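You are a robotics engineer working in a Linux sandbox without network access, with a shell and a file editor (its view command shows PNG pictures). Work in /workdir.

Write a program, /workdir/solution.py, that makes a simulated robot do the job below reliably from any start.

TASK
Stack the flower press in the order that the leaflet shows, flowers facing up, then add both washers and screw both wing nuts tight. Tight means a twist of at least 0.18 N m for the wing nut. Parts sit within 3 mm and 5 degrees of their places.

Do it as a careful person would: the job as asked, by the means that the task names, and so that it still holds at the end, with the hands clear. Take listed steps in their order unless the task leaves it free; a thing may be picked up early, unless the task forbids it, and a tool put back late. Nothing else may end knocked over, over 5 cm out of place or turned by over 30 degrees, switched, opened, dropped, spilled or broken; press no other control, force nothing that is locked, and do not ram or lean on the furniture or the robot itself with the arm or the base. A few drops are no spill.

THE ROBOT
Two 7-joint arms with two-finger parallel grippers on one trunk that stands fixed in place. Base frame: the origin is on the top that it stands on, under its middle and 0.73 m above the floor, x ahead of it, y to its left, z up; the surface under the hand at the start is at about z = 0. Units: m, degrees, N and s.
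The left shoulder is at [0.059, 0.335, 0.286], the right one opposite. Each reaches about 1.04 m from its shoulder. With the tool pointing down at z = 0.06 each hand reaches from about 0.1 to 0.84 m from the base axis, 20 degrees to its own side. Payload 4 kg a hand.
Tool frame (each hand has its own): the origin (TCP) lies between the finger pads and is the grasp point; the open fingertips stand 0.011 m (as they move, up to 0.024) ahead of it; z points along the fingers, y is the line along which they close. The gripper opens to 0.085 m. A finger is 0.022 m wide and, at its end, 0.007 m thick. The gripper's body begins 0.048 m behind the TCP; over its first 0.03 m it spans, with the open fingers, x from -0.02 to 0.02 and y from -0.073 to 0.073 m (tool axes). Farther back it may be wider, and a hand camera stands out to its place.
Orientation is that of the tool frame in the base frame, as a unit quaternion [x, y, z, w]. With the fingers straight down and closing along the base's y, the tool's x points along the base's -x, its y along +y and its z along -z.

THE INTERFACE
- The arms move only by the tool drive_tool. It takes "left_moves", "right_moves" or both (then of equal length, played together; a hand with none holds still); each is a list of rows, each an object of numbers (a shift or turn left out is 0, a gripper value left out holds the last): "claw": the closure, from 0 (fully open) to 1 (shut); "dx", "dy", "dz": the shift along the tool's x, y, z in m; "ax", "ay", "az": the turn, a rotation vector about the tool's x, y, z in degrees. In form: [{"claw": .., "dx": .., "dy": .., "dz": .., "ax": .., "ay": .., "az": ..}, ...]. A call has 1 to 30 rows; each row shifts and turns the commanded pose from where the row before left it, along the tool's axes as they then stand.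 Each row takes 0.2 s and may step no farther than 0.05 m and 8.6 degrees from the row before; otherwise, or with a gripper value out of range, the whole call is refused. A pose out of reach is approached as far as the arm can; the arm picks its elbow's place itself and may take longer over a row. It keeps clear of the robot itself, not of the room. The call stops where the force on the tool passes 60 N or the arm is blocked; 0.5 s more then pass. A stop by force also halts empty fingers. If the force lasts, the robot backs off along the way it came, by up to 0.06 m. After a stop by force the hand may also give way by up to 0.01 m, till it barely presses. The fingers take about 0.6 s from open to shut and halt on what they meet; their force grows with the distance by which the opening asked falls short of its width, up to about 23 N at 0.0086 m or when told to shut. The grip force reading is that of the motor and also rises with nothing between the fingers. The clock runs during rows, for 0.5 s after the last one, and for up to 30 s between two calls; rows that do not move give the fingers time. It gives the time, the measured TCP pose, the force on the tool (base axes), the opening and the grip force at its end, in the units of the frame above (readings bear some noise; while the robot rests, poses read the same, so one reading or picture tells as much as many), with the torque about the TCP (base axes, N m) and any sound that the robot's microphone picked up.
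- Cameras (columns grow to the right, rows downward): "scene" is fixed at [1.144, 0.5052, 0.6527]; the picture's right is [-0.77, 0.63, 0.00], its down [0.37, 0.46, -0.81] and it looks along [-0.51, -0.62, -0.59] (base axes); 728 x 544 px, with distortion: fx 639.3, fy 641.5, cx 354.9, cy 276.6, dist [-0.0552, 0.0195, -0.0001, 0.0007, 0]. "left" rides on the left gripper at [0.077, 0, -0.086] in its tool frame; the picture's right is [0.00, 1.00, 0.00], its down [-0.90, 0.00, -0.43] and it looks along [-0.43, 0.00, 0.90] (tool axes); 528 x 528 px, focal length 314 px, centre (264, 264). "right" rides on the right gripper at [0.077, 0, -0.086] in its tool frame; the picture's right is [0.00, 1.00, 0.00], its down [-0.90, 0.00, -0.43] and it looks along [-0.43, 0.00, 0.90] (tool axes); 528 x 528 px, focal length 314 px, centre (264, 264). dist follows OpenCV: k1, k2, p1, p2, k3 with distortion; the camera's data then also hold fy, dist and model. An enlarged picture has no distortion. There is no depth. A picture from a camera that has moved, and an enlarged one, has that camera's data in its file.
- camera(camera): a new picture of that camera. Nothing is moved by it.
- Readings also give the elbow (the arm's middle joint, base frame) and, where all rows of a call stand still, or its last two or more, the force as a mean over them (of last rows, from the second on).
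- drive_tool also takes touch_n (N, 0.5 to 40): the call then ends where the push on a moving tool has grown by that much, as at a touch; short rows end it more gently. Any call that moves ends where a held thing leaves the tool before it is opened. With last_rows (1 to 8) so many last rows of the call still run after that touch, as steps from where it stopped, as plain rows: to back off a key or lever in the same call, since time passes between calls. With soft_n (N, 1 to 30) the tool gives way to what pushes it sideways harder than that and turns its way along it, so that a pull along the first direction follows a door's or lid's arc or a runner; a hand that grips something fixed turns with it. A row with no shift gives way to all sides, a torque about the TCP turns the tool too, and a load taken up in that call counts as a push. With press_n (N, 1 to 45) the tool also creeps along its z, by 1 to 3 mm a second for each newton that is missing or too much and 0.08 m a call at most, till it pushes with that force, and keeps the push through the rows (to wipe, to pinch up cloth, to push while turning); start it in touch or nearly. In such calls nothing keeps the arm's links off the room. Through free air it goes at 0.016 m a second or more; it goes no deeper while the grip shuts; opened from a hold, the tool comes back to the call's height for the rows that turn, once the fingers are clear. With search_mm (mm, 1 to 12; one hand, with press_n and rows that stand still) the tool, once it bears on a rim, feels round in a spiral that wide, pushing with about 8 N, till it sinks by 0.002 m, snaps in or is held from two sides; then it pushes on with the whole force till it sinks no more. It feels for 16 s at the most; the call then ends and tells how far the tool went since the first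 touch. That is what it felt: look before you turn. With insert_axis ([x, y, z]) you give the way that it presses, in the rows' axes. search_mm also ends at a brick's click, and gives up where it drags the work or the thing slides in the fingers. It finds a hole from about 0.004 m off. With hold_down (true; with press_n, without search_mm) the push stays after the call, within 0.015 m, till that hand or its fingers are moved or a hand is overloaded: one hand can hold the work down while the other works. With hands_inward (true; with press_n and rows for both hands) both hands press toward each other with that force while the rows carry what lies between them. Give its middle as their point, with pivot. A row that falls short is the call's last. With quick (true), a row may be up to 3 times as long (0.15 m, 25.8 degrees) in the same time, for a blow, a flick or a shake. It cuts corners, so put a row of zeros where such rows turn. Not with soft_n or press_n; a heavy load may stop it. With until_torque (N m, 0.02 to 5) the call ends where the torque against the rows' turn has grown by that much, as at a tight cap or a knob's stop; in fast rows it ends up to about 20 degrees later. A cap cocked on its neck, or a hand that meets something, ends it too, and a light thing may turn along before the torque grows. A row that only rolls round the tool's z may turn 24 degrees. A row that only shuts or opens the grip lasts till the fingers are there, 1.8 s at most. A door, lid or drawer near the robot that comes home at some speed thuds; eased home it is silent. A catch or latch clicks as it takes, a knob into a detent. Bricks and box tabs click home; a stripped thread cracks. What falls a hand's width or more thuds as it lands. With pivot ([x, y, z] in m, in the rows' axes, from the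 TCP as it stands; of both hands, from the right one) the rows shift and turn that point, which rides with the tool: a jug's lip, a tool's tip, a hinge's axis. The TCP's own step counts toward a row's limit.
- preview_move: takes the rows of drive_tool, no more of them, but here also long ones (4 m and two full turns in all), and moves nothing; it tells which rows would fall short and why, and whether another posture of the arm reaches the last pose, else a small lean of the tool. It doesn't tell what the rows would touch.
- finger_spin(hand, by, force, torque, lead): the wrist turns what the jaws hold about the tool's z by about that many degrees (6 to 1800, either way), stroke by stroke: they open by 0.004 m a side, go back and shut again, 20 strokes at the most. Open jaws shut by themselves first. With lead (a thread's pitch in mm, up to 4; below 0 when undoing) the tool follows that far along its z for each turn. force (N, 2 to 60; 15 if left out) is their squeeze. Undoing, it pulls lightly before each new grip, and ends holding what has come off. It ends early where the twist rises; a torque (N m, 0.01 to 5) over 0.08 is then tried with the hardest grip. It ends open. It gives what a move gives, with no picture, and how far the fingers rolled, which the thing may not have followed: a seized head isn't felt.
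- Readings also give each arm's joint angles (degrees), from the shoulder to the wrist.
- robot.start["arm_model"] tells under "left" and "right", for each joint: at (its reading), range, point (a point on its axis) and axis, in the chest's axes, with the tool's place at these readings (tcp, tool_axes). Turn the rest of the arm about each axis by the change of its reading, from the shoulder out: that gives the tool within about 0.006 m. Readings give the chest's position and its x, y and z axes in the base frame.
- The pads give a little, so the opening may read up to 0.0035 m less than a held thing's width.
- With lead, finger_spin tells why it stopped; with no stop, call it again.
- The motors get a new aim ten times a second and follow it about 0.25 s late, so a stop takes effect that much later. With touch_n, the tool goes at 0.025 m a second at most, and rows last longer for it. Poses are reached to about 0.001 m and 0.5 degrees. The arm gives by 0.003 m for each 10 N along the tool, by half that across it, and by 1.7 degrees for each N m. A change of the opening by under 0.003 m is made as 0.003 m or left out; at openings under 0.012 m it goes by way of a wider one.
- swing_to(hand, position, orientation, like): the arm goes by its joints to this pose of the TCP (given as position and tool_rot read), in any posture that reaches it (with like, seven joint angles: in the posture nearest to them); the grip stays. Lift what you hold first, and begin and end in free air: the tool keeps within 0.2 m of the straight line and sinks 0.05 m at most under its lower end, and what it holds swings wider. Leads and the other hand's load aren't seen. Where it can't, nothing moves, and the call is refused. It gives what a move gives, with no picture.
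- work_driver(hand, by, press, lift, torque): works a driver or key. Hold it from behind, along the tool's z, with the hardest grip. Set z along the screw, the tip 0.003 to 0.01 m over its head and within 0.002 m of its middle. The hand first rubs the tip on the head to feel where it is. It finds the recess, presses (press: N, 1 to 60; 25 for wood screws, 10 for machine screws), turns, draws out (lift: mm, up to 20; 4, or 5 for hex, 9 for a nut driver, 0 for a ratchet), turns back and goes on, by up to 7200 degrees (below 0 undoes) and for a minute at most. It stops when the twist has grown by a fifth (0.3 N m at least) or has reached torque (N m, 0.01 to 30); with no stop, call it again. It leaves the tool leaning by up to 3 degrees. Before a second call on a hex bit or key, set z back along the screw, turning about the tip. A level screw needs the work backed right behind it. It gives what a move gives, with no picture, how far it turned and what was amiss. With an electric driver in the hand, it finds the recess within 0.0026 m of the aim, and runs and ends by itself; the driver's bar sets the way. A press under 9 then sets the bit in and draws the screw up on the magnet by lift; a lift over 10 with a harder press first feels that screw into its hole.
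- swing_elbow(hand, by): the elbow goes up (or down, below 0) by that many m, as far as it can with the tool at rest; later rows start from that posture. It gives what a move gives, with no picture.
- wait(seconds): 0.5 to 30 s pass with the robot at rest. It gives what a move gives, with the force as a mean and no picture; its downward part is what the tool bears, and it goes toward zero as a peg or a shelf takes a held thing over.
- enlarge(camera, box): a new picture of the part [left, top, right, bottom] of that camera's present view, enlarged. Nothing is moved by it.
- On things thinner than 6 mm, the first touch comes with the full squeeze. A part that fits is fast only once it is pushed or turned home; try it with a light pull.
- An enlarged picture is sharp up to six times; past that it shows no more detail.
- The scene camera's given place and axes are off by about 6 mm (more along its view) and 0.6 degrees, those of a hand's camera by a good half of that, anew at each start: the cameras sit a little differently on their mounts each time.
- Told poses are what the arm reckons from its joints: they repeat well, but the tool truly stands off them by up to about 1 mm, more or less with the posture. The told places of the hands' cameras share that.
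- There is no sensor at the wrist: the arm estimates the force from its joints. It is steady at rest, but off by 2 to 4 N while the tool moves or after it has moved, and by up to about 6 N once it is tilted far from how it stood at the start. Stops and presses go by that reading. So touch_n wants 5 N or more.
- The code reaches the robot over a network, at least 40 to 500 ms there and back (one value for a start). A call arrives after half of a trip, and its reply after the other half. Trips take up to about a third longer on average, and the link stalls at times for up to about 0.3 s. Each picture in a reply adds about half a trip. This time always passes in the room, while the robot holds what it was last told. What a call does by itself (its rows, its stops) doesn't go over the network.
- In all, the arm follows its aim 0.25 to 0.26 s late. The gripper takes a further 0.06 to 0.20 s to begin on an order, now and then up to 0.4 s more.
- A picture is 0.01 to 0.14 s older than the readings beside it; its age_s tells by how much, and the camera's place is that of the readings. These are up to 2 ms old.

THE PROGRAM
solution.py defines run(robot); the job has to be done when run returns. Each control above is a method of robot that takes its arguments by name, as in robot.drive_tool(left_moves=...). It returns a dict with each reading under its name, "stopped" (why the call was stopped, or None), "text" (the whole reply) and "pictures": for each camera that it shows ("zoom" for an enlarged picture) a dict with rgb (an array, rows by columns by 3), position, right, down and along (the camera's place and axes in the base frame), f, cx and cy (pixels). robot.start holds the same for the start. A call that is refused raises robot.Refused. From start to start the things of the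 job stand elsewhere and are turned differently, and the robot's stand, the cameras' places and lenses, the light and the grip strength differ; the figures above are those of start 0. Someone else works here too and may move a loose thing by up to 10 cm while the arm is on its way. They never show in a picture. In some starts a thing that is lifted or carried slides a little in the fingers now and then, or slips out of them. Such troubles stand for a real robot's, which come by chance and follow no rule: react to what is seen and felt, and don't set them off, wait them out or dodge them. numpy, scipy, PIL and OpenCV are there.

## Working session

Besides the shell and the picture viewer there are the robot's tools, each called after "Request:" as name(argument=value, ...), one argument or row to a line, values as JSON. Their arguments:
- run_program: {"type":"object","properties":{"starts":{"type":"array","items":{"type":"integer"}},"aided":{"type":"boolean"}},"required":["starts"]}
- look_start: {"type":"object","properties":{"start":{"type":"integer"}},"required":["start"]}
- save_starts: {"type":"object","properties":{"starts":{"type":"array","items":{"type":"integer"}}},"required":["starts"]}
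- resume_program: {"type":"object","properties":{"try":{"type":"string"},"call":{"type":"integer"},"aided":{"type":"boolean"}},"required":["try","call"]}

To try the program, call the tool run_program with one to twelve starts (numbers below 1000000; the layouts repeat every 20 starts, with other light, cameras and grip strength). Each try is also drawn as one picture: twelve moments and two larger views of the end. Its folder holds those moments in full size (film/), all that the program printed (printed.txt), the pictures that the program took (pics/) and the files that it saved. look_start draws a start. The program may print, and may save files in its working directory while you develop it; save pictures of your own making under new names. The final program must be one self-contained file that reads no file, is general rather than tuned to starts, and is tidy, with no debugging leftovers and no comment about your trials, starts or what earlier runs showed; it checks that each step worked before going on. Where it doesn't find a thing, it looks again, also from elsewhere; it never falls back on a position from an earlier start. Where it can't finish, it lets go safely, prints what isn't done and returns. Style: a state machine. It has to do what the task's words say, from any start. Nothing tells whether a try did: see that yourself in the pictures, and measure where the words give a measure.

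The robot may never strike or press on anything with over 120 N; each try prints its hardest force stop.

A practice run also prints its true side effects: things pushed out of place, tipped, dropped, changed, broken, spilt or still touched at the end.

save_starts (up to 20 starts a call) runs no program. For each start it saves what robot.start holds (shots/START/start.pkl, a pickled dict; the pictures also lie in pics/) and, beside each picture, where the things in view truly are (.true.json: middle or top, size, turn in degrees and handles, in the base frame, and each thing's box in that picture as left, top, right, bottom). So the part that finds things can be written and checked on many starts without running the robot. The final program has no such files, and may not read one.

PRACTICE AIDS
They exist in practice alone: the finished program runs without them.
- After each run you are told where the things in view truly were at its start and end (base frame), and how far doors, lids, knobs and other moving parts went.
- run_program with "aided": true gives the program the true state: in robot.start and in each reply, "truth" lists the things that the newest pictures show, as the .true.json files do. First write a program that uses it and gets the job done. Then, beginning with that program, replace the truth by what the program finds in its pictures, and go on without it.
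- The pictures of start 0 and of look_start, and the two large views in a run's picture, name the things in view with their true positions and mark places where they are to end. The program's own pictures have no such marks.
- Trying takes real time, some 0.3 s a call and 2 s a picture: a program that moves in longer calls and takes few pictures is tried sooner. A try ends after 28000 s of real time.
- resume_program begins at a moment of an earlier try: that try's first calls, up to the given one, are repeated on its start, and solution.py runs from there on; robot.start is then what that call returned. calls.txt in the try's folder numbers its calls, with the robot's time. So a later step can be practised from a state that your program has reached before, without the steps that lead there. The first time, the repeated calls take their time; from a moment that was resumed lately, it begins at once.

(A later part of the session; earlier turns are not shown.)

```bash
cd /workdir && sed -n 780,1140p dev/p5*.py
```

```text
        plan = self.choose(self.nut_plans(nut))
        if plan.arm is not arm:
            return self.take_nut
        grip = self.go(plan).poses[1]
        aim = arm.close_in(moved(grip, 0.02 * UP), (0.006, 0.0))
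        if not arm.move(moved(aim, -0.02 * UP), touch_n=5):
            if arm.pose[2] > grip[2] + 0.004:
                raise Setback("the fingers met something beside the nut")
            arm.move(moved(arm.pose, 0.001 * UP))
        self.loose.sort(key=lambda part: part is not nut)
        return plan.then

    def stand_nut(self):
        """Fingers that close slowly on the wings of a lying nut wedge it up onto its hub."""
        arm, grip = self.arm, pose_of(self.arm.aim)
        arm.play(arm.rows_open(0.034, 0.030, 0.026, 0.022, 0.018))
        arm.move(moved(grip, 0.005 * UP))
        arm.play(arm.rows_open(0.0))
        rep(arm, 'wedged')
        arm.play(arm.rows_open(0.017))
        arm.release(NUT_OPENING, CARRY_Z)
        return self.take_nut

    def shift_nut(self):
        self.pick_up(self.loose[0], 0.002, 2 * WING_RADIUS + 0.003)
        return self.put_down

    def lift_nut(self):
        self.pick_up(self.loose[0], *HUB_WIDTHS)
        return self.start_nut

    def start_nut(self):
        """Set the nut on the bolt and turn it half a turn about its own axis under a light push."""
        arm, load, self.turned = self.arm, self.arm.load, 0.0
        plans = list(self.stroke_plans(arm, range(0, 360, 10)))
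        for plan in plans:
            plan.poses[0] = bolt_poses(self.bolt, load.frame[:3, 3], plan.poses[0][3], 0.0)[0] + (0, 0, 0.006, 0, 0)
        azimuth = self.go(self.choose(plans)).poses[0][3]
        if not self.sight_bolt(arm.look_closely(self.bolt, 0.014)):
            raise Setback("the bolt is not in sight")
        zoom = arm.look_closely(nut_middle(arm.frame @ load.frame), 0.02)
        self.update_load(zoom, *find_held_nut(zoom, load.frame))
        if abs(lean_to_level(load.frame)) > 5 or abs(load.frame[0, 3]) > 0.006:
            return self.put_down
        foot = load.frame[:3, 3]
        aim = arm.close_in(pose_with(foot, self.bolt + 0.002 * UP, azimuth), (0.008, 0.004, 0.0))
        arm.move(moved(aim, -0.01 * UP), touch_n=5)
        place = at_height(apply(tool_frame(aim), foot), apply(arm.frame, foot)[2])
        note('nut on the bolt', (place - self.bolt) * 1000)
        if place[2] > BOLT_TOP_Z - 0.001:
            raise Setback("the nut did not go onto the bolt")
        arm.play(arm.rows_to(*[pose_with(foot, place - 0.004 * UP, azimuth - turn) for turn in range(0, 181, 30)]))
        rep(arm, 'started')
        arm.load = None
        self.leave_nut(raised(aim, NUT_VIEW_Z))
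        return self.screw_nut

    def leave_nut(self, start):
        """Take the push off the nut, open, and turn back to where the stroke began."""
        arm = self.arm
        turned = (start[3] - pose_of(arm.aim)[3] + 45) % 360 - 45
        rows = arm.rows_relax() + arm.rows_open(NUT_OPENING)
        arm.play(rows + arm.rows_to(raised(pose_of(arm.aim), start[2])) + arm.rows_roll(-turned))

    def grip_hub(self, pose):
        self.arm.play(self.arm.rows_to(pose) + self.arm.rows_open(0.0))
        if not HUB_WIDTHS[0] < self.arm.opening < HUB_WIDTHS[1]:
            raise Setback("the fingers missed the nut's hub")

    def sight_nut_on_bolt(self):
        """The frame of the nut on the bolt now worked on, or None if it is not seen from three sides."""
        arm, tried, nut = self.arm, [], None
        while nut is None and len(tried) < 3:
            if tried:
                poses = [np.array([*at_height(self.bolt, NUT_VIEW_Z), azimuth, 0.0])
                         for azimuth in range(0, 360, 15) if np.abs(wrap(np.array(tried) - azimuth)).min() > 40]
                self.go(self.choose([Plan(arm, [pose], NUT_OPENING) for pose in poses]))
            tried.append(arm.pose[3])
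            nut = find_nut_on_bolt(arm.look_closely(self.bolt, 0.03), self.bolt, self.seat)
        if nut is not None:
            note('nut on bolt', (nut[:3, 3] - at_height(self.bolt, self.seat)) * 1000, bearing(nut[:3, 0]), tilt_of(nut))
            self.room.press = translated(self.room.press, at_height(nut[:3, 3] - self.bolt, 0.0))
            self.room.post_radius, self.room.post_top = WING_RADIUS, self.seat + NUT_HEIGHT
            self.nut_heights[self.end] = nut[2, 3] - self.seat
        return nut

    def nut_on_bolt(self):
        nut = self.sight_nut_on_bolt()
        if nut is None:
            raise Setback("the nut is not in sight")
        return nut

    def wings_to_press(self, nut):
        return bearing(nut[:3, 0]) - bearing(self.room.press[:3, 0])

    def plan_stroke(self, nut):
        """Go over the nut with the fingers either side of its wings; gives the poses of the stroke from there."""
        wings = bearing(nut[:3, 0])
        plans = self.stroke_plans(self.arm, (wings, wings + 180), (180.0, 135.0, 90.0, 45.0))
        return self.go(self.choose(plans)).poses[1:]

    def screw_nut(self):
        """Look at the nut: one that is as it was when tight is done, one that stands high is run down by a few strokes.

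        The hand pushes down as it turns, so that the nut catches the thread and the press stays put.
        """
        arm, nut = self.arm, self.sight_nut_on_bolt()
        if nut is None:
            if self.nut_heights.get(self.end, np.inf) < CAUGHT_HEIGHT:
                self.press_in_doubt = True
                raise Setback("the nut is not in sight")
            self.nut_heights.pop(self.end, None)
            self.setbacks += 1
            return self.search if self.sight_bolt(arm.look_closely(self.bolt, 0.014)) else self.locate_press
        note('eased', self.wings_to_press(nut), self.tight_at)
        if self.end in self.tight_at:
            eased = wrap(self.wings_to_press(nut) - self.tight_at[self.end], 180)
            return self.step_done() if -10 < eased < EASED_BY else self.hold_press
        height = self.nut_heights[self.end]
        free_turn = min(360 * (height - LOW_HEIGHT) / THREAD_PITCH, FREE_TURN - self.turned)
        free_strokes = 4 if height > CAUGHT_HEIGHT else min(int(free_turn / 180), 4)
        if free_strokes < 1:
            return self.check_press
        poses = self.plan_stroke(nut)
        sweep = poses[0][3] - poses[-1][3]
        for _ in range(free_strokes if sweep > 179 else 1):
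            self.grip_hub(poses[0])
            self.turned += sweep
            arm.play(arm.rows_advance(0.008 if height > CAUGHT_HEIGHT else 0.004) + arm.rows_roll(sweep))
            note('stroke', stroke_text(arm))
            self.leave_nut(poses[0])
        arm.move(raised(poses[0], NUT_VIEW_Z))
        return self.screw_nut

    def holding_plans(self):
        """Ways for a slanted hand to press on the far half of the lid that leave the other room for strokes."""
        room = self.room
        places = apply(room.on_press(room.stack_top), HOLDING_SPOTS * self.end)
        far_nut = at_height(bolt_top(room.press, -self.end), room.post_top)
        for holder, turner in itertools.permutations(self.arms):
            turns = np.array([plan.poses[1] for plan in self.stroke_plans(turner, range(0, 360, 15), [0.0])])
            if not len(turns):
                continue
            ease, bodies = turner.ease(turns, NUT_OPENING), turner.body(turns, NUT_OPENING)
            poses = np.array([pinch(place, room.stack_top, 0.0, azimuth, lean)
                              for place, azimuth, lean in itertools.product(places, range(0, 360, 15), HOLDING_LEANS)])
            for pose in poses[holder.ease(poses, 0.0) > -0.3]:
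                finger = apply(tool_frame(pose), np.outer(np.linspace(-0.02, 0.024, 12), UP)) - far_nut
                to_far_nut = np.maximum(np.hypot(*finger.T[:2]) - WING_RADIUS, finger[:, 2]).min()
                free = np.minimum(ease, elbow_room(bodies, holder.body(pose[None], 0.0)))
                widest = np.min([np.roll(free, k) for k in range(16)], axis=0).max()
                if to_far_nut > 0.015:
                    cost = 1.0 - min(widest, 1.0) + 3.0 * (widest < 0)
                    yield Plan(holder, [raised(pose, CARRY_Z + 0.015), pose], 0.0, cost)

    def resight_press(self):
        if not self.sight_press(self.look_over(self.room.press[:3, 3])):
            self.press_in_doubt = True
            raise Setback("the press is not in sight")

    def check_press(self):
        """See where the strokes have left the press, which may have swung round the bolt."""
        bolt = self.bolt
        self.resight_press()
        if gap(bolt, self.bolt) > HOLE_X:
            self.room.press = self.room.on_press(BOARD_Z, 180.0)
        return self.straighten_press if self.press_is_astray() and self.setbacks < 2 else self.hold_press

    def hold_press(self):
        """The press would turn along with a seated nut, so one hand holds it down while the other works."""
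        pose = self.go(self.choose(self.holding_plans())).poses[1]
        holder = self.arm
        holder.move(moved(pose, 0.008 * UP))
        self.room.holder, tare = holder, np.array(holder.read("ft_force"))
        self.go_over_nut()
        self.plan_stroke(self.nut_on_bolt())
        if not holder.move(moved(pose, -0.008 * UP), touch_n=6):
            holder.bear_down(HOLDING_FORCE, tare)
        rep(holder, 'holding')
        if abs(holder.pose[2] - pose[2]) > 0.005 or holder.read("ft_force")[2] - tare[2] < HOLDING_FORCE - 8:
            raise Setback("the fingers did not come down on the lid")
        return self.tighten_nut

    def check_hold(self):
        holder = self.room.holder
        if self.arm.reading[f"{holder.side}_ft_force"][2] < holder.read("ft_force")[2] - HOLDING_FORCE / 2:
            raise Setback("the press is no longer held")

    def let_go_of_press(self):
        if self.room.holder is not None:
            self.arm.park()
            self.arm, self.room.holder = self.room.holder, None
            self.arm.release(0.0, CARRY_Z + 0.015)

    def tighten_nut(self):
        """Give the nut one stroke in steps, which get small once its hub slips between the fingers.

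        A tight nut stands still and its wings prise the fingers apart. That takes 0.4 N m or more,
        well over the 0.18 N m asked for, and it also limits the twist.
        """
        arm, holder, (step, small_step) = self.arm, self.room.holder, TIGHTENING_STEPS
        poses, tight = self.plan_stroke(self.nut_on_bolt()), False
        self.grip_hub(poses[0])
        width, tare, sweep = arm.opening, arm.read("torque")[2], poses[0][3] - poses[-1][3]
        while sweep > 1 and not tight:
            arm.play(arm.rows_roll(min(step, sweep)))
            sweep -= step
            note(stroke_text(arm), 'holder', np.array(arm.reading[f"{self.room.holder.side}_position"]) * 1000, arm.reading[f"{self.room.holder.side}_ft_force"])
            self.check_hold()
            if abs(arm.opening - width) > 0.0002:
                step = small_step
            tight = arm.opening > TIGHT_OPENING or arm.read("torque")[2] - tare > TIGHT_TWIST
        if not tight:
            self.leave_nut(raised(poses[0], NUT_VIEW_Z))
            return self.tighten_nut
        arm.play(arm.rows_roll(-small_step))
        arm.play(arm.rows_relax() + arm.rows_open(NUT_OPENING))
        holder.play(holder.rows_relax() + holder.rows_to(moved(holder.pose, 0.008 * UP)))
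        arm.rise(NUT_VIEW_Z)
        return self.check_nut

    def check_nut(self):
        """Note how the tight nut stands. Work on one nut can ease the other, so both come up again."""
        nut = self.nut_on_bolt()
        if nut[2, 3] > self.seat + 0.0015:
            raise Setback("the nut is not down on its washer")
        self.let_go_of_press()
        self.resight_press()
        self.tight_at[self.end] = self.wings_to_press(nut)
        if self.done < MOST_STEPS:
            self.steps[self.done + 1:] = [("nut", -self.end), ("nut", self.end)]
        then = self.step_done()
        return self.straighten_press if len(self.tight_at) == 2 and self.press_is_astray(FINAL_DRIFT) else then

    # -- states: setting things right

    def ground_goals(self, nut):
        """Places with room all round for a nut, as (frame, cost)."""
        spots = at_height(nut.centre, BOARD_Z) + box_corners(*2 * [np.arange(-0.16, 0.17, 0.01)], [0.0])
        room = np.minimum(self.ground_around(nut)(spots), board_margin(self.room.board, spots) - 0.01)
        room = np.minimum(room, self.room.to_press(spots) - 0.02)
        seen = np.all([nut.view.sees(spots + 0.025 * heading(angle)) for angle in (0, 90, 180, 270)], axis=0)
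        from_press = np.linalg.norm(spots - self.room.press[:3, 3], axis=1)
        costs = 60 * np.maximum(0.042 - room, 0) + 2 * from_press + 1.0 * ~seen
        lifted = translated(nut.frame, -at_height(nut.centre, self.room.floor_under(nut.centre)))
        return [(level_frame(spots[k], turn) @ lifted, costs[k])
                for k in np.argsort(costs)[:60:3] for turn in range(0, 360, 45)]

    def put_down(self):
        """Lay down what the hand holds: a plate on free rails, a nut on bare board, a washer where it was."""
        arm, load = self.arm, self.arm.load
        kind, opening = load.part.kind, arm.opening_to_let_go
        goals = self.ground_goals(load.part) if kind == "nut" else self.rail_goals(kind) if kind in KIT else []
        plans = []
        for goal, cost in [*goals, (load.part.frame, 8.0)]:
            pose = pose_for(load.frame, goal)
            plans.append(Plan(arm, [raised(pose, max(pose[2] + 0.02, CARRY_Z)), pose], opening, cost, Part(kind, goal)))
        plan = self.go(self.choose(plans))
        arm.move(moved(plan.poses[1], 0.012 * UP))
        arm.move(moved(plan.poses[1], -0.003 * UP), touch_n=5)
        rep(arm, 'put down')
        arm.release(opening, CARRY_Z)
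        self.loose.append(plan.part)
        return self.next_step

    def press_is_astray(self, allowed=WORKING_DRIFT):
        """Whether the press has shifted or turned by more than is allowed since the lid went on."""
        if self.press_home is None:
            return False
        drift = invert(self.press_home) @ self.room.press
        return np.linalg.norm(drift[:3, 3]) > allowed[0] or abs(bearing(drift[:3, 0])) > allowed[1]

    def straighten_press(self):
        """Take the lid by its long edges and slide the press back to where it stood."""
        room, lid = self.room, Part("lid", self.room.on_press(self.room.stack_top))
        home = self.press_home @ invert(room.press) @ lid.frame
        plans = []
        for arm, side, lean in itertools.product(self.arms, (0, 180), LEANS):
            grip = plate_grip(lid, BOARD_Z, lid.yaw + side, lean, overhang=-0.005)
            goal = pose_for(invert(tool_frame(grip)) @ lid.frame, home)
            plans.append(Plan(arm, [over(grip), grip, goal, over(goal)], PLATE_OPENING, abs(lean) / 60))
        _, grip, goal, above = self.go(self.choose(plans)).poses
        arm = self.arm
        arm.move(moved(grip, 0.022 * UP))
        if not arm.move(grip, touch_n=6):
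            raise Setback("the fingers met something beside the lid")
        arm.play(arm.rows_open(0.0))
        rep(arm, 'on the lid')
        if abs(arm.opening - PLATE_SIZE[1]) > 0.004:
            raise Setback("the fingers missed the lid")
        arm.move(goal, stride=0.005, touch_n=20)
        rep(arm, 'straightened')
        arm.release(PLATE_OPENING, above[2])
        room.press = self.press_home
        self.resight_press()
        if self.press_is_astray():
            raise Setback("the press is not back in its place")
        return self.next_step

    def revisit_press(self):
        """Go to where the present step's place on the press can be checked."""
        if self.wanted == "nut":
            self.go_over_nut()
            return self.screw_nut
        if self.wanted == "washer":
            poses = [bolt_poses(self.bolt, 0.02 * UP, azimuth, lean)[0]
                     for azimuth in range(0, 360, 30) for lean in LEANS]
        else:
            middle, along = at_height(self.room.press[:3, 3], BOLT_TOP_Z), bearing(self.room.press[:3, 0])
            poses = [pose_with((0.02, 0.0, 0.085), middle, along + turn, lean)
                     for turn in range(0, 360, 45) for lean in LEANS]
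        self.go(self.choose([Plan(arm, [pose], FULL_OPENING, abs(pose[4]) / 60)
                             for arm in self.arms if arm.mount is not None for pose in poses]))
        return self.check_washer if self.wanted == "washer" else self.check_stack

    def recover(self):
        """After a setback: try again with what the hand holds or lay it down; with an empty hand, look afresh."""
        arm = self.arm
        if arm.load is not None:
            arm.rise()
            kind = arm.load.part.kind
            by_the_wings = kind == "nut" and arm.opening > HUB_WIDTHS[1]
            if kind != self.wanted or arm.mount is None or self.setbacks % 3 == 0 or by_the_wings:
                self.press_in_doubt = True
                return self.put_down
            return {"washer": self.thread_washer, "nut": self.start_nut}.get(kind, self.thread_plate)
        self.mishap = arm.pose[:3]
        arm.release(arm.opening_to_let_go, CARRY_Z)
        self.press_in_doubt |= self.room.holder is not None
        self.let_go_of_press()
        if self.to_calibrate or self.press_in_doubt or self.done == len(self.steps):
            return self.next_step
        return self.revisit_press

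    def finish(self):
        """Leave the hands empty and clear, and say what is not done."""
        tidying = [self.put_down] if self.arm.load else []
        tidying += [lambda: self.arm.release(self.arm.opening_to_let_go, CARRY_Z), self.let_go_of_press]
        tidying += [arm.park for arm in self.arms]
        for tidy in tidying:
            try:
                tidy()
            except (Setback, self.robot.Refused) as setback:
                print(f"Setback: {setback}.")
        if not self.steps:
            print("Not done: the leaflet could not be read, so nothing is assembled.")
        elif self.done < len(self.steps):
            print("Not done:", ", ".join(f"tighten nut {1 + (end < 0)}" if kind == "nut" else f"add {kind}"
                                         for kind, end in dict.fromkeys(self.steps[self.done:])))
        else:
            print("The press is stacked and both wing nuts are tight.")


def run(robot):
    job = Job(robot)
    job.run(job.next_step)
```

```bash
cd /workdir && cat dev/p4_arm.py
```

```text
# ---------------------------------------------------------------- the arms
#
# A pose is (x, y, z, azimuth, lean). The fingers always close along a level line. The
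# azimuth is the side on which the hand's camera stands; a positive lean tips the fingers
# toward that side, which brings the camera on top.

CARRY_Z = 0.116
HIGH_Z = 0.37
FULL_OPENING = 0.085
ROW_SHIFT, ROW_TURN, ROW_ROLL = 0.047, 8.3, 22.5
ARM_REACH = 0.716
JOINT_MARGIN = np.array([10, 10, 10, 6, 10, 6, 14])
ELBOW_SWIVEL = np.radians(15.0)
LINK_RADIUS = 0.062
ARM_STIFFNESS = np.array([5000.0, 5000.0, 2200.0])


def hand_spheres(opening):
    """Spheres (x, y, z, radius) in the tool frame: two for the fingertips, then hand, camera and wrist."""
    pairs = [(0, opening / 2 + 0.003, 0.010, 0.012), (0, 0.012 + 0.39 * opening, -0.035, 0.020),
             (0, 0.041 + 0.13 * opening, -0.065, 0.022), (0.06, 0.028, -0.14, 0.030)]
    single = [(0, 0, -0.105, 0.043), (0, 0, -0.15, 0.045), (0, 0, -0.2, 0.045), (0, 0, -0.25, 0.046),
              (0, 0, -0.31, 0.052), (-0.035, 0, -0.092, 0.024), (0.08, 0, -0.095, 0.024)]
    return np.array([(x, side * y, z, r) for x, y, z, r in pairs for side in (1, -1)] + single)


def tool_axes(azimuth, lean):
    side, a = heading(np.asarray(azimuth, float)), np.radians(np.asarray(lean, float))[..., None]
    x, z = side * np.cos(a) + UP * np.sin(a), side * np.sin(a) - UP * np.cos(a)
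    return np.stack([x, np.cross(z, x), z], axis=-1)


def tool_frame(pose):
    return rigid(tool_axes(pose[3], pose[4]), pose[:3])


def pose_of(frame):
    azimuth = bearing(np.cross(UP, frame[:3, 1]))
    return np.array([*frame[:3, 3], azimuth, np.degrees(np.arctan2(frame[:3, 2] @ heading(azimuth), -frame[2, 2]))])


def pose_with(point_in_tool, place, azimuth, lean=0.0):
    """The pose that brings a point of the tool frame to a place."""
    return np.array([*(place - tool_axes(azimuth, lean) @ point_in_tool), azimuth, lean])


def moved(pose, shift):
    return pose + np.array([*shift, 0.0, 0.0])


def raised(pose, z):
    return moved(pose, UP * (z - pose[2]))


def between(waypoints, stride=ROW_SHIFT):
    """Poses at even steps along straight lines through the waypoints."""
    poses = [waypoints[0]]
    for a, b in zip(waypoints, waypoints[1:]):
        count = np.ceil(max(np.linalg.norm((b - a)[:3]) / stride, np.linalg.norm((b - a)[3:]) / ROW_TURN, 1))
        poses += list(np.linspace(a, b, int(count) + 1)[1:])
    return np.array(poses)


def elbow_room(bodies, other):
    """How well bodies of one arm stay off a body of the other, on the scale of Arm.ease."""
    distances = np.linalg.norm(bodies[0][:, :, None] - other[0][0], axis=-1) - bodies[1][:, None] - other[1]
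    return (distances.min((1, 2)) - 0.012) / 0.03


@dataclass
class Load:
    """A part in a hand: the part as it lay, and its frame in the tool frame."""
    part: Part
    frame: np.ndarray


class Room:
    """What the arms have to keep clear of. The holder is the arm that holds the press down, if one does."""

    def __init__(self):
        self.board = self.leaflet = self.press = self.holder = None
        self.stack_top = BOARD_Z + THICKNESS["base"]
        self.post_radius, self.post_top = BOLT_RADIUS, BOLT_TOP_Z

    def on_press(self, z, turn=0.0):
        """A level frame over the middle of the press."""
        return self.press @ level_frame(UP * (z - BOARD_Z), turn)

    def press_bodies(self):
        """Corners of the stack and of the two bolts with what sits on them."""
        stack = box_corners(*np.outer(PLATE_SIZE, (0.5, -0.5)), (BOARD_Z, self.stack_top))
        post = np.vstack([ring(self.post_radius, 12, z)[0] for z in (self.stack_top, self.post_top)])
        return [apply(self.on_press(0.0), body) for body in (stack, post + (HOLE_X, 0, 0), post - (HOLE_X, 0, 0))]

    def floor_under(self, point):
        """Height of the stack, the board or the table, whichever is next below a point."""
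        if self.press is not None and point[2] > self.stack_top and self.to_press(at_height(point, BOARD_Z)) == 0:
            return self.stack_top
        return BOARD_Z if board_margin(self.board, point) > 0 else 0.001

    def to_press(self, points):
        x, y, z = np.moveaxis(np.abs(apply(invert(self.on_press(0.0)), points)), -1, 0)
        stack = np.maximum([x - PLATE_SIZE[0] / 2, y - PLATE_SIZE[1] / 2, z - self.stack_top], 0.0)
        post = np.maximum([np.hypot(x - HOLE_X, y) - self.post_radius, z - self.post_top], 0.0)
        return np.minimum(np.linalg.norm(stack, axis=0), np.linalg.norm(post, axis=0))

    def to_leaflet(self, points):
        if self.leaflet is None:
            return np.ones(points.shape[:-1])
        x, y, z = np.moveaxis(apply(invert(self.leaflet), points), -1, 0)
        face, top = z * np.cos(LEAFLET_SLOPE) - y * np.sin(LEAFLET_SLOPE), LEAFLET_SIZE[1] * np.sin(LEAFLET_SLOPE)
        return np.max([face, z - top, np.abs(x) - LEAFLET_SIZE[0] / 2, y - 0.2], axis=0)

    def to_work(self, points):
        """Distance to the board with its parts, the press, and whatever lies beyond the board's ends."""
        floor = np.full(points.shape[:-1], RAIL_Z + 0.004)
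        if self.board is not None:
            along = np.abs(apply(invert(self.board), points)[..., 0])
            floor += np.clip(2 * (along - BOARD_SIZE[0] / 2), 0.0, 0.1)
        above = points[..., 2] - floor
        return above if self.press is None else np.minimum(above, self.to_press(points))


class Arm:
    """One arm with its gripper and camera."""

    def __init__(self, robot, side, room):
        self.robot, self.side, self.room = robot, side, room
        self.reading = robot.start
        self.outward = 1.0 if side == "left" else -1.0
        model, chest = robot.start["arm_model"][side], np.array(robot.start["chest position"])
        self.shoulder, elbow, wrist = np.array(model["point"])[[1, 3, 5]] + chest
        tcp, axes = model["tcp"] + chest, np.array(model["tool_axes"]).T
        self.lengths = np.linalg.norm([elbow - self.shoulder, wrist - elbow, tcp - wrist], axis=1)
        self.limits = np.array(model["range"], float)
        self.aim = self.frame
        self.lens = View(robot.start["pictures"][side])
        self.camera_in_tool = invert(rigid(axes, self.frame[:3, 3])) @ self.lens.told
        self.mount = self.load = None
        self.gains = 1.0
        self.parked = False

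    # -- readings

    def read(self, name):
        return self.reading[f"{self.side}_{name}"]

    @property
    def frame(self):
        return rigid(Rotation.from_quat(self.read("tool_rot")).as_matrix(), self.read("position"))

    @property
    def pose(self):
        return pose_of(self.frame)

    @property
    def opening(self):
        return self.read("gripper_width")

    @property
    def opening_to_let_go(self):
        return min(self.opening + 0.014, FULL_OPENING)

    # -- reach

    def _joint_angles(self, elbow, wrist, axes):
        """The turn about each joint's axis, from the axis before it to the one after it."""
        upper, fore, hand = unit(elbow - self.shoulder), unit(wrist - elbow), axes[..., 2]
        up = np.broadcast_to(UP, upper.shape)
        chain = np.stack([np.broadcast_to(heading(0.0), upper.shape), up, unit(np.cross(up, upper)), upper,
                          unit(np.cross(upper, fore)), fore, unit(np.cross(fore, hand)), hand, axes[..., 0]], axis=-2)
        before, axis, after = chain[..., :-2, :], chain[..., 1:-1, :], chain[..., 2:, :]
        turns = np.degrees(np.arctan2((np.cross(before, after) * axis).sum(-1), (before * after).sum(-1)))
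        out = self.outward
        return wrap(turns * [-out, 1, out, 1, out, 1, out] + [90 * out, 0, 0, 0, 0, 0, -90 * out])

    def posture(self, poses):
        """Joint angles, elbow and wrist for poses, with the elbow up and swung a little outward."""
        axes = tool_axes(poses[..., 3], poses[..., 4])
        wrist = poses[..., :3] - self.lengths[2] * axes[..., 2]
        span = np.linalg.norm(wrist - self.shoulder, axis=-1, keepdims=True)
        line = (wrist - self.shoulder) / span
        ahead = (self.lengths[0] ** 2 - self.lengths[1] ** 2 + span ** 2) / (2 * span)
        top = unit(UP - line[..., 2:] * line)
        sideways = top * np.cos(ELBOW_SWIVEL) + self.outward * np.cross(top, line) * np.sin(ELBOW_SWIVEL)
        elbow = self.shoulder + ahead * line + np.sqrt(np.maximum(self.lengths[0] ** 2 - ahead ** 2, 1e-6)) * sideways
        return self._joint_angles(elbow, wrist, axes), elbow, wrist

    def body(self, poses, opening, elbow=None):
        """Spheres around the hand and the links for each pose: their centres and their radii."""
        _, planned_elbow, wrist = self.posture(poses)
        elbow = planned_elbow if elbow is None else np.broadcast_to(elbow, wrist.shape)
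        spheres = hand_spheres(opening)
        hand = poses[:, None, :3] + np.einsum("nij,kj->nki", tool_axes(poses[:, 3], poses[:, 4]), spheres[:, :3])
        links = np.stack([a + t * (b - a) for a, b in ((self.shoulder, elbow), (elbow, wrist))
                          for t in np.linspace(0.25, 1, 6)], axis=1)
        radii = np.concatenate([spheres[:, 3], np.full(links.shape[1], LINK_RADIUS)])
        return np.concatenate([hand, links], axis=1), radii

    def ease(self, poses, opening=FULL_OPENING):
        """How comfortably the arm takes each pose: below 0 it cannot, from 1 on it has room to spare."""
        poses = np.atleast_2d(poses)
        joints, elbow, wrist = self.posture(poses)
        forward = (unit(elbow - self.shoulder) * unit((wrist - self.shoulder) * (1, 1, 0))).sum(-1)
        slack = np.minimum(joints - self.limits[:, 0], self.limits[:, 1] - joints) - JOINT_MARGIN
        centres, radii = self.body(poses, opening)
        margins = [slack.min(-1) / 20, (np.abs(joints[:, 5]) - 18) / 20, (forward - 0.05) / 0.2,
                   (ARM_REACH - np.linalg.norm(wrist - self.shoulder, axis=-1)) / 0.03,
                   ((self.room.to_work(centres) - radii)[:, 2:].min(-1) - 0.002) / 0.012,
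                   ((self.room.to_leaflet(centres) - radii).min(-1) - 0.004) / 0.025]
        holder = self.room.holder
        if holder not in (None, self):
            margins.append(elbow_room((centres, radii), holder.body(holder.pose[None], 0.0, holder.read("elbow"))))
        return np.min(margins, axis=0)

    def is_twisted(self):
        """Whether the arm has drifted far from the posture that the plans assume."""
        joints = self.read("joint angles")
        elbow = self.posture(self.pose)[1]
        return joints[1] < 0 or np.abs(joints[:5]).max() > 150 or np.linalg.norm(elbow - self.read("elbow")) > 0.2

    def _ways(self, start, end):
        """Lists of waypoints worth trying between two poses; they keep a comfortable distance from the shoulder."""
        def via(z, share_of_way, share_of_turn):
            outward = at_height(start + share_of_way * (end - start), 0.0) - at_height(self.shoulder, 0.0)
            place = self.shoulder + unit(outward) * np.clip(np.linalg.norm(outward), 0.42, 0.66 if z < HIGH_Z else 0.57)
            return np.array([*place[:2], z, start[3] + share_of_turn * (end - start)[3], 0.0])

        yield []
        for z in (0.2, HIGH_Z):
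            above_start, above_end = ([raised(pose, max(z, pose[2]))] for pose in (start, end))
            vias = [[via(z, *shares)] for shares in itertools.product((0.5, 0.2, 0.8, 0, 1), (0.5, 0, 1))]
            arcs = [[via(z, share, np.clip(share + lead, 0, 1)) for share in (0.0, 0.35, 0.65, 1.0)]
                    for lead in (0, 0.5, -0.5)]
            for way in vias + arcs + [arc[1:3] for arc in arcs]:
                yield from (way, way + above_end, above_start + way)

    def route(self, start, goal):
        """Waypoints from one raised pose to another that keep within the joints' ranges and well clear of things."""
        least = min(0.0, *self.ease([start, goal])) - 0.15
        turn = wrap(goal[3] - start[3])
        best, best_cost = None, np.inf
        for azimuth in start[3] + np.array([turn, turn - np.copysign(360, turn)]):
            end = np.array([*goal[:3], azimuth, goal[4]])
            for way in self._ways(start, end):
                poses = between([start, *way, end])
                if len(poses) >= best_cost:
                    continue
                ease = self.ease(poses)
                sweep = (self.room.to_leaflet(poses[:, :3]) - 0.075) / 0.04
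                from_ends = np.minimum(np.arange(len(poses)), np.arange(len(poses))[::-1])
                comfort = np.minimum(ease + 0.15 * from_ends * (from_ends < 4), 1.0)
                cost = len(poses) + 10 * (1 - comfort.min()) + 40 * np.maximum(1 - sweep, 0).max()
                if ease.min() >= least and sweep.min() >= min(0.0, sweep[0], sweep[-1]) - 0.1 and cost < best_cost:
                    best, best_cost = [*way, end], cost
        if best is None:
            raise Setback(f"no clear way for the {self.side} arm")
        return best

    # -- motion: rows_* give rows and carry the aim along, play runs them

    def rows_to(self, *waypoints, stride=ROW_SHIFT):
        start = pose_of(self.aim)
        start[3] = waypoints[0][3] + wrap(start[3] - waypoints[0][3])
        rows = []
        for pose in between([start, *waypoints], stride)[1:]:
            step = invert(self.aim) @ tool_frame(pose)
            shift, turn = step[:3, 3].round(4), Rotation.from_matrix(step[:3, :3]).as_rotvec(degrees=True).round(1)
            rows.append(dict(zip(("dx", "dy", "dz", "ax", "ay", "az"), [*shift.tolist(), *turn.tolist()])))
            self.aim = self.aim @ nudge([*shift, *np.radians(turn)])
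        return rows

    def rows_roll(self, angle):
        """A turn about the tool's own axis, clockwise as seen from the wrist."""
        count = max(int(np.ceil(abs(angle) / ROW_ROLL - 1e-6)), 1)
        self.aim = self.aim @ level_frame(0 * UP, angle)
        return count * [{"az": float(angle / count)}]

    def rows_advance(self, distance):
        self.aim = self.aim @ level_frame(distance * UP, 0.0)
        return [{"dz": float(distance)}]

    def rows_relax(self):
        """Take any push off the tool."""
        return self.rows_to(np.array([*self.pose[:3], *pose_of(self.aim)[3:]]))

    @staticmethod
    def rows_open(*openings):
        return [{"claw": float(np.clip(1 - opening / FULL_OPENING, 0, 1))} for opening in openings]

    def play(self, rows, **options):
        """Run rows; True if they all ran."""
        for first in range(0, len(rows), 30):
            try:
                self.reading = self.robot.drive_tool(**{f"{self.side}_moves": rows[first:first + 30]}, **options)
            except self.robot.Refused as refusal:
                self.aim = self.frame
                raise Setback(f"a move was refused: {refusal}") from refusal
            stop = self.reading["stopped"] or ""
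            if stop:
                rep(self, 'stop')
                self.aim = self.frame
            if self.load and (self.opening < 0.0015 or "left the tool" in stop):
                kind, self.load = self.load.part.kind, None
                raise Setback(f"the {kind} slipped out of the fingers")
            if stop:
                return False
        return True

    def move(self, pose, stride=0.04, **options):
        """Go straight to a pose nearby; True unless a touch ended the move."""
        self.parked = False
        done = self.play(self.rows_to(pose, stride=stride), **options)
        if np.linalg.norm(self.frame[:3, 3] - self.aim[:3, 3]) > 0.012:
            self.aim = self.frame
            raise Setback(f"the {self.side} arm fell short")
        return done

    def rise(self, z=CARRY_Z):
        pose = pose_of(self.aim)
        if pose[2] < z - 0.004:
            self.move(raised(pose, z))

    def close_in(self, pose, heights=(0.010, 0.004, 0.0)):
        """Come down to a pose in steps, taking out what the joints' friction leaves over; gives the pose aimed at."""
        trim = np.zeros(5)
        for height in (*heights, 0.0, 0.0):
            goal = moved(pose, height * UP)
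            self.move(goal + trim)
            miss = goal - self.pose
            miss[3] = wrap(miss[3])
            if height == 0 and np.linalg.norm(miss[:2]) < 0.00045:
                break
            trim += 0.8 * miss
        return pose_of(self.aim)

    def travel(self, goal, opening=None):
        """Go to a raised pose by a clear way; the fingers may be set to an opening meanwhile."""
        self.rise()
        self.parked = False
        start = pose_of(self.aim)
        rows = self.rows_to(start, *self.route(start, goal))[1:]
        if opening is not None:
            rows = [{**rows[0], **self.rows_open(opening)[0]}, *rows[1:], *(3 - len(rows)) * [{}]]
        self.play(rows)
        miss = invert(tool_frame(goal)) @ self.frame
        note(posture_text(self))
        if np.linalg.norm(miss[:3, 3]) > 0.006 or Rotation.from_matrix(miss[:3, :3]).magnitude() > 0.04:
            note('SHORT', goal, self.pose, self.reading['text'][:700])
            self.aim = self.frame
            raise Setback(f"the {self.side} arm fell short")
        self._take_out_drift()

    def _take_out_drift(self):
        """Rows are relative, so over a long way the aim drifts from the robot's: by what exceeds the joints' slack."""
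        miss = invert(self.aim) @ self.frame
        parts = (miss[:3, 3], 0.0008), (Rotation.from_matrix(miss[:3, :3]).as_rotvec(), np.radians(0.35))
        drift = [unit(part) * max(np.linalg.norm(part) - slack, 0.0) for part, slack in parts]
        self.aim = self.aim @ nudge(np.concatenate(drift))

    def park(self, swing=False):
        """Wait high up at the robot's side, in the posture that the plans assume."""
        if self.parked:
            return
        spot = at_height(self.shoulder + 0.43 * heading(42 * self.outward), HIGH_Z)
        poses = np.array([(*spot, azimuth, 0.0) for azimuth in range(0, 360, 10)])
        pose = poses[np.abs(self.posture(poses)[0][:, 6] - np.clip(self.read("joint angles")[6], -80, 80)).argmin()]
        joints = self.posture(pose)[0]
        try:
            if swing:
                self.move(raised(self.pose, HIGH_Z))
            else:
                self.travel(pose)
        except Setback:
            if self.pose[2] < HIGH_Z - 0.04:
                raise
        if np.abs(joints - self.read("joint angles")).max() > 45 or gap(self.pose, spot) > 0.02:
            quaternion = Rotation.from_matrix(tool_axes(*pose[3:])).as_quat()
            self.reading = self.robot.swing_to(hand=self.side, position=spot.tolist(), orientation=quaternion.tolist(),
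                                               like=joints.tolist())
            self.aim = tool_frame(pose)
        self.parked = True

    def bear_down(self, force, tare):
        """Press straight down with about this force and give way sideways, until rows_relax ends it."""
        for _ in range(8):
            excess = self.read("ft_force") - tare - force * UP
            if np.abs(excess).max() < 3.5:
                break
            self.play(self.rows_to(moved(pose_of(self.aim), np.clip(excess / ARM_STIFFNESS, -0.008, 0.008))))
            note('bear', (self.aim - self.frame)[:3, 3] * 1000, self.read("ft_force"), self.pose)

    def feel_for_hole(self):
        """Push the load lightly straight down and feel round until it sinks; then take the push off."""
        self.play([{}], press_n=6, search_mm=2.5, insert_axis=(-self.frame[2, :3]).tolist())
        self.aim = self.frame
        self.move(moved(self.pose, 0.002 * UP))

    # -- the fingers

    def grasp(self, part, least, most):
        """Shut the fingers on a part and check its width."""
        self.play(self.rows_open(0.0))
        rep(self, 'grasp')
        if not least < self.opening < most:
            raise Setback(f"the fingers missed the {part.kind}")
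        self.load = Load(part, invert(self.frame) @ part.frame)

    def lift(self):
        """Raise the load gently and straight up, higher if it hangs aslant."""
        pose, part = pose_of(self.aim), self.load.part
        dip = max(part.centre[2] - part.corners()[:, 2].min() - 0.015, 0.0)
        self.play(self.rows_to(moved(pose, 0.01 * UP), stride=0.005)
                  + self.rows_to(raised(pose, max(pose[2] + 0.03, CARRY_Z + dip)), stride=0.04))

    def release(self, opening, z):
        """Take any push off, open the fingers and draw back up to a height."""
        self.load = None
        rows = self.rows_relax() if self.pose[2] > self.aim[2, 3] + 0.002 else []
        self.play(rows + self.rows_open(opening))
        self.rise(z)

    # -- the camera

    def _view(self, picture):
        """The view that a picture gives past the gripper."""
        view = View(picture, self.mount, self.gains)
        view.tool = view.told @ invert(self.camera_in_tool)
        inner, tip = self.opening / 2, fingertip_reach(self.opening)
        bodies = [box_corners((-0.022, 0.022), (-0.05, 0.05), (-0.07, -0.046))]
        finger = box_corners((-0.013, 0.013), (inner - 0.0015, inner + 0.012), (-0.02, tip + 0.002))
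        linkage = np.vstack([box_corners((-0.02, 0.02), (inner - 0.002, inner + 0.028), [tip - 0.03]),
                             box_corners((-0.02, 0.02), (min(inner, 0.015), 0.08), [-0.06])])
        bodies += [body * (1, side, 1) for side in (1, -1) for body in (finger, linkage)]
        return view.without(*[apply(view.tool, corners) for corners in bodies])

    def look(self):
        """A new picture. Until the camera is calibrated, the board in each one tells its colour cast."""
        picture = self.robot.camera(camera=self.side)["pictures"][self.side]
        if self.mount is None and self.room.board is not None:
            self.gains = self.gains * colour_gains(self._view(picture), self.room.board)
        return self._view(picture)

    def look_closely(self, points, margin):
        """An enlarged picture of the part of the view around these points."""
        self.lens.told = self.frame @ self.camera_in_tool
        box = box_around(self.lens, points, margin)
        return self._view(self.robot.enlarge(camera=self.side, box=box)["pictures"]["zoom"])


def box_around(view, points, margin):
    points = np.atleast_2d(points)
    pixels = view.project(points)
    low, high = pixels.min(0), pixels.max(0)
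    half = (high - low) / 2 + margin * view.pixels_per_metre(points.mean(0))
    half = np.clip((half / view.size).max(), 1 / 12, 0.5) * view.size
    centre = np.clip((low + high) / 2, half, view.size - half)
    return [int(round(n)) for n in (*(centre - half), *(centre + half))]
```

```bash
cd /workdir && cat dev/lib.py && cat dev/dbg.py && sed -n 415,430p runs/051_start1057/calls.txt | cut -c1-250 && grep -n -A12 "hold_press ('nut', 1) t 693" runs/051_start1057/printed.txt | cut -c1-260; ls runs/051_start1057 | head -30
```

```text
import json,sys,glob,pickle,time,os
_d='/workdir/dev'
for _f in sorted(glob.glob(_d+'/p[0-9]*.py')): exec(compile(open(_f).read(),_f,'exec'))
np.set_printoptions(precision=4,suppress=True,linewidth=170)
sys.path.insert(0,_d+'/..')
from mont import mont
def load(f):
    d=json.load(open(f[:-4]+'.json')); d={k:(np.array(v) if isinstance(v,list) else v) for k,v in d.items()}
    d['rgb']=cv2.imread(f)[:,:,::-1].copy(); return d
def bgr(a): return np.clip(a,0,255).astype(np.uint8)[:,:,::-1].copy()
def draw(im,view,pts,col=(0,255,0),r=1):
    for u in view.project(np.asarray(pts)): 
        if abs(u).max()<5000: cv2.circle(im,(int((u[0]-.5)*16),int((u[1]-.5)*16)),r*16,col,-1,cv2.LINE_AA,4)
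def things(i):
    th={}
    for c in ['scene','left','right']:
        for x in json.load(open(f'shots/{i}/pics/000_{c}.true.json'))['things']: th[(x['name'],tuple(x.get('centre',[0])))]=x
    return list(th.values())
STARTS=sorted(int(f.split('/')[1]) for f in glob.glob('shots/*/start.pkl'))
exec(open(_d+'/dbg.py').read())
def layout(i):
    """offline Job for layout i, from the saved truth"""
    i=33 if i==13 else i
    class R: start=pickle.load(open(f'shots/{i}/start.pkl','rb'))
    job=Job(R); T=things(i)
    for k in STARTS:
        if k%20==i%20 and k!=i: T=T+[t for t in things(k) if not any(t['name']==u['name'] and gap(t.get('centre',[9,9]),u.get('centre',[0,0]))<0.01 for u in T)]
    truth_survey(job,[t for t in T if any(w in t['name'] for w in ('press','spacer','blotter','washer','nut')) and 'centre' in t])
    v=View(R.start['pictures']['scene']); job.room.board=find_board(v)
    if job.room.leaflet is None: job.room.leaflet=find_leaflet(v,job.room.board)
    return job
def terms(self,poses,opening=FULL_OPENING):
    import inspect
    poses = np.atleast_2d(poses)
    joints, elbow, wrist = self.posture(poses)
    slack = np.minimum(joints - self.limits[:, 0], self.limits[:, 1] - joints) - JOINT_MARGIN
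    spheres = hand_spheres(opening)
    hand = poses[:, None, :3] + np.einsum("nij,kj->nki", tool_axes(poses[:, 3], poses[:, 4]), spheres[:, :3])
    links = np.stack([a + t * (b - a) for a, b in ((self.shoulder, elbow), (elbow, wrist)) for t in np.linspace(0.25, 1, 6)], axis=1)
    for k in range(len(poses)):
        w=(self.room.to_work(hand[k])-spheres[:,3])[2:]
        print('   ',self.side[0],poses[k].round(3),'q',joints[k].round(),'slack %.0f'%slack[k].min(),'span %.3f'%np.linalg.norm(wrist[k]-self.shoulder),'work %.3f(%d)'%(w.min(),w.argmin()+2),'leaf %.3f'%(self.room.to_leaflet(hand[k])-spheres[:,3]).min(),'links %.3f'%np.minimum(self.room.to_work(links[k]),self.room.to_leaflet(links[k])).min(),'ease %.2f'%self.ease(poses[k],opening)[0])
def pic_of(run,call):
    calls=[int(l.split()[0]) for l in open(f'runs/{run}/calls.txt') if l.split() and l.split()[0].isdigit() and l.split()[-1] in('enlarge','camera')]
    pics=sorted([f for f in glob.glob(f'runs/{run}/pics/*.png') if '/000_' not in f],key=lambda f:int(os.path.basename(f).split('_')[0]))
    return pics[calls.index(call)]
import re
def states_of(run):
    """(name, step text, first call, last call, side, log text) for each state of a debug run"""
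    txt=open(f'runs/{run}/printed.txt').read(); out=[]; side='right'
    chunks=txt.split('\n> ')[1:]
    for a,b in zip(chunks,chunks[1:]):
        n0,n1=(int(re.search(r' n (\d+)',x).group(1)) for x in (a,b))
        m=re.search(r'plan (\w+)',a); side=m.group(1) if m else side
        out.append((a.split()[0],a.split('\n')[0],n0+1,n1,side,a))
    return out
def calls_of(run): return {int(l.split()[0]):l.split()[-1] for l in open(f'runs/{run}/calls.txt') if l.split() and l.split()[0].isdigit()}
# dev only
import pickle,time
np.set_printoptions(precision=4,suppress=True,linewidth=200)
def rep(a,tag=''):
    p=a.pose
    print('    ',tag,a.side[0],'p',(p[:3]*1000).round(1),p[3:].round(1),'err',((a.frame-a.aim)[:3,3]*1000).round(1),'F',a.read('ft_force'),'w',a.opening,(a.reading['stopped'] or '')[:90],a.reading.get('sound') or '',flush=True)
def note(*a): print('    ',*[np.round(x,3) if isinstance(x,(float,np.floating,np.ndarray)) else x for x in a],flush=True)
def note_state(job,state):
    if state.__name__!='next_step': print('>',state.__name__,job.steps[job.done] if job.done<len(job.steps) else '','t',getattr(job.robot,'clock',0),'n',getattr(job.robot,'n',0),'cpu %.0f'%time.process_time(),flush=True)
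def slip_text(a,b):
    s=invert(a)@b
    return '%s %s'%((s[:3,3]*1000).round(1),np.degrees(cv2.Rodrigues(s[:3,:3])[0].ravel()).round(1))
def stock_text(found): return ' | '.join('%s %.0f,%.0f,%.1f y%.0f t%.0f s%.2f%s'%(p.kind,*(p.centre*1000),p.yaw,tilt_of(p.frame),p.score,' under '+p.under if p.under else '') for p in found)
def posture_text(a):
    q=np.array(a.read('joint angles'))
    return 'q %s %s %s'%(a.side[0],q.round().astype(int).tolist(),slip_text(a.aim,a.frame))
def stroke_text(a):
    T=[(t['centre'],t['yaw']) for t in a.reading.get('truth') or [] if ('nut' in t['name'] and t['centre'][2]>0.04 and gap(t['centre'],a.pose)<0.03) or 'base' in t['name']]
    return '%s az %.0f F %s Tz %.2f w %.1f %s %s'%((a.pose[:3]*1000).round(1),a.pose[3],a.read('ft_force'),a.read('torque')[2],a.opening*1000,T or '',a.reading.get('sound') or '')
_n=[0]; _shown=[]
def show(views,pts,frame,support=None): _shown[:]=[views,pts,frame,support]
def save_shown(name):
    views,pts,frame,support=_shown; ims=[]
    for v in views:
        im=np.clip(v.rgb*(0.6+0.4*v.clear[...,None]),0,255).astype(np.uint8)[:,:,::-1].copy()
        for i,u in enumerate(v.project(apply(frame,pts))):
            s=1 if support is None else support[i]
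            if abs(u).max()<5000: cv2.circle(im,(int((u[0]-.5)*16),int((u[1]-.5)*16)),16,(0,255,0) if s==1 else (0,0,255) if s==0 else (255,0,0),-1,cv2.LINE_AA,4)
        ims.append(im)
    cv2.imwrite(name,np.hstack(ims))
def truth_survey(job,truth):
    job.loose=[]
    for t in truth:
        n=t['name']; c=np.array(t['centre'])
        if 'leaflet' in n: job.room.leaflet=level_frame(at_height(c,0)+0.0965*heading(t['yaw']-90),t['yaw'])
        elif n=='press base': job.room.press=level_frame(at_height(c,BOARD_Z),t['yaw'])
        elif n=='washer': job.loose.append(Part('washer',level_frame(at_height(c,0.0166),0.)))
        elif n=='wing nut': job.loose.append(Part('nut',level_frame(at_height(c,BOARD_Z),t['yaw']-90)@NUT_LYING))
        else:
            k='spacer' if 'spacer' in n else 'lid' if 'lid' in n else n.split()[0]
            job.loose.append(Part(k,level_frame(at_height(c,t['foot_top_z'][0]+THICKNESS[k]),t['yaw'])))
    job.plan_steps(['spacer','fern','spacer','poppy','spacer','marigold','spacer','lavender','spacer','lid'])
def dump(job):
    if not hasattr(job.robot,'n'): return ''
    st={k:v for k,v in job.__dict__.items() if k not in('arms','room','robot','overview','arm','to_calibrate','loose','random')}
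    st['loose']=[(p.kind,p.frame,p.score,p.under) for p in job.loose]
    arms=[{k:v for k,v in a.__dict__.items() if k not in('room','robot','lens','load')} for a in job.arms]
    for a in arms: a['reading']={k:v for k,v in a['reading'].items() if k not in('pictures','text','truth','arm_model')}
    lens=[{k:v for k,v in a.lens.__dict__.items() if k not in('rgb','clear')} for a in job.arms]
    name='job%d.pkl'%job.robot.n
    pickle.dump((st,arms,job.room.__dict__,lens,job.arms.index(job.arm)),open(name,'wb'))
    return name
def restore(robot,name):
    st,arms,room,lens,active=pickle.load(open(name,'rb'))
    job=Job.__new__(Job); job.misses=0; job.tight_at={}; job.nut_heights={}; job.turned=0; job.press_home=None; job.__dict__.update(st); job.robot=robot; job.room=Room(); job.room.__dict__.update(room); job.room.holder=None
    job.loose=[Part(*p) for p in st['loose']]; job.arms=[]; job.to_calibrate=[]; job.random=np.random.default_rng(0)
    for d,l in zip(arms,lens):
        a=Arm.__new__(Arm); a.gains=1.0; a.__dict__.update(d); a.robot=robot; a.room=job.room; a.load=None; job.arms.append(a)
        a.lens=View.__new__(View); a.lens.__dict__.update(l)
    job.arm=job.arms[active]
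    return job
class Counted:
    def __init__(s,r,n=0): s.r=r; s.n=n; s.start=r.start; s.Refused=r.Refused; s.clock=0
    def __getattr__(s,k):
        f=getattr(s.r,k)
        def g(**kw):
            s.n+=1; t=time.time(); c=s.clock; s.last=f(**kw); s.clock=s.last.get('clock',s.clock)
            with open('times.txt','a') as o: o.write('%d %s sim %.1f real %.1f\n'%(s.n,k,s.clock-c,time.time()-t))
            if s.last.get('sound'): print('     SOUND',s.last['sound'])
            return s.last
        return g
def run(robot):
    job=Job(Counted(robot)); job.run(job.next_step)
415 681.9 s drive_tool
416 686.0 s drive_tool
417 686.9 s drive_tool
418 687.1 s enlarge
419 693.4 s drive_tool
420 693.6 s camera
421 700.8 s drive_tool
422 707.7 s drive_tool
423 709.4 s drive_tool
424 710.4 s drive_tool
425 711.6 s drive_tool
426 712.6 s drive_tool
427 717.7 s drive_tool
428 718.9 s drive_tool
429 723.1 s drive_tool
430 723.4 s camera
358:> hold_press ('nut', 1) t 693.4 n 420 cpu 66
359-     plan left [  0.434  -0.018   0.131 195.    -50.   ] -0.23
360-     q r [-53, 17, -15, 75, 5, 88, -12] [-0.8 -0.7 -0.1] [-0.2  0.2  0.1]
361-     q l [45, 49, -39, 108, 86, 79, 32] [ 1.1 -0.  -0.3] [ 0.3 -0.2  0.1]
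362-Setback: no arm can get there.
363-> recover ('nut', 1) t 710.4 n 424 cpu 67
364-     q l [-62, 18, -30, 75, 9, 89, 33] [ 1.1  0.8 -0.6] [ 0.   0.3 -0. ]
365-> locate_press ('nut', 1) t 718.9 n 428 cpu 67
366-     plan left [   0.456    0.024    0.258 -134.       0.   ] 0.691
367-     q l [6, 41, -61, 77, 35, 82, 69] [0.5 0.3 1. ] [-0.2 -0.1  0.1]
368-     press [0.453 0.025 0.063] 108.429
369-     stock nut 601,11,17.0 y16 t0 s0.48
370-> revisit_press ('nut', 1) t 723.1 n 430 cpu 69
calls.txt
film
film.png
job114.pkl
job138.pkl
job162.pkl
job184.pkl
job209.pkl
job231.pkl
job267.pkl
job288.pkl
job314.pkl
job338.pkl
job597.pkl
job68.pkl
job786.pkl
job823.pkl
job834.pkl
job836.pkl
job92.pkl
pics
printed.txt
solution.py
times.txt
```

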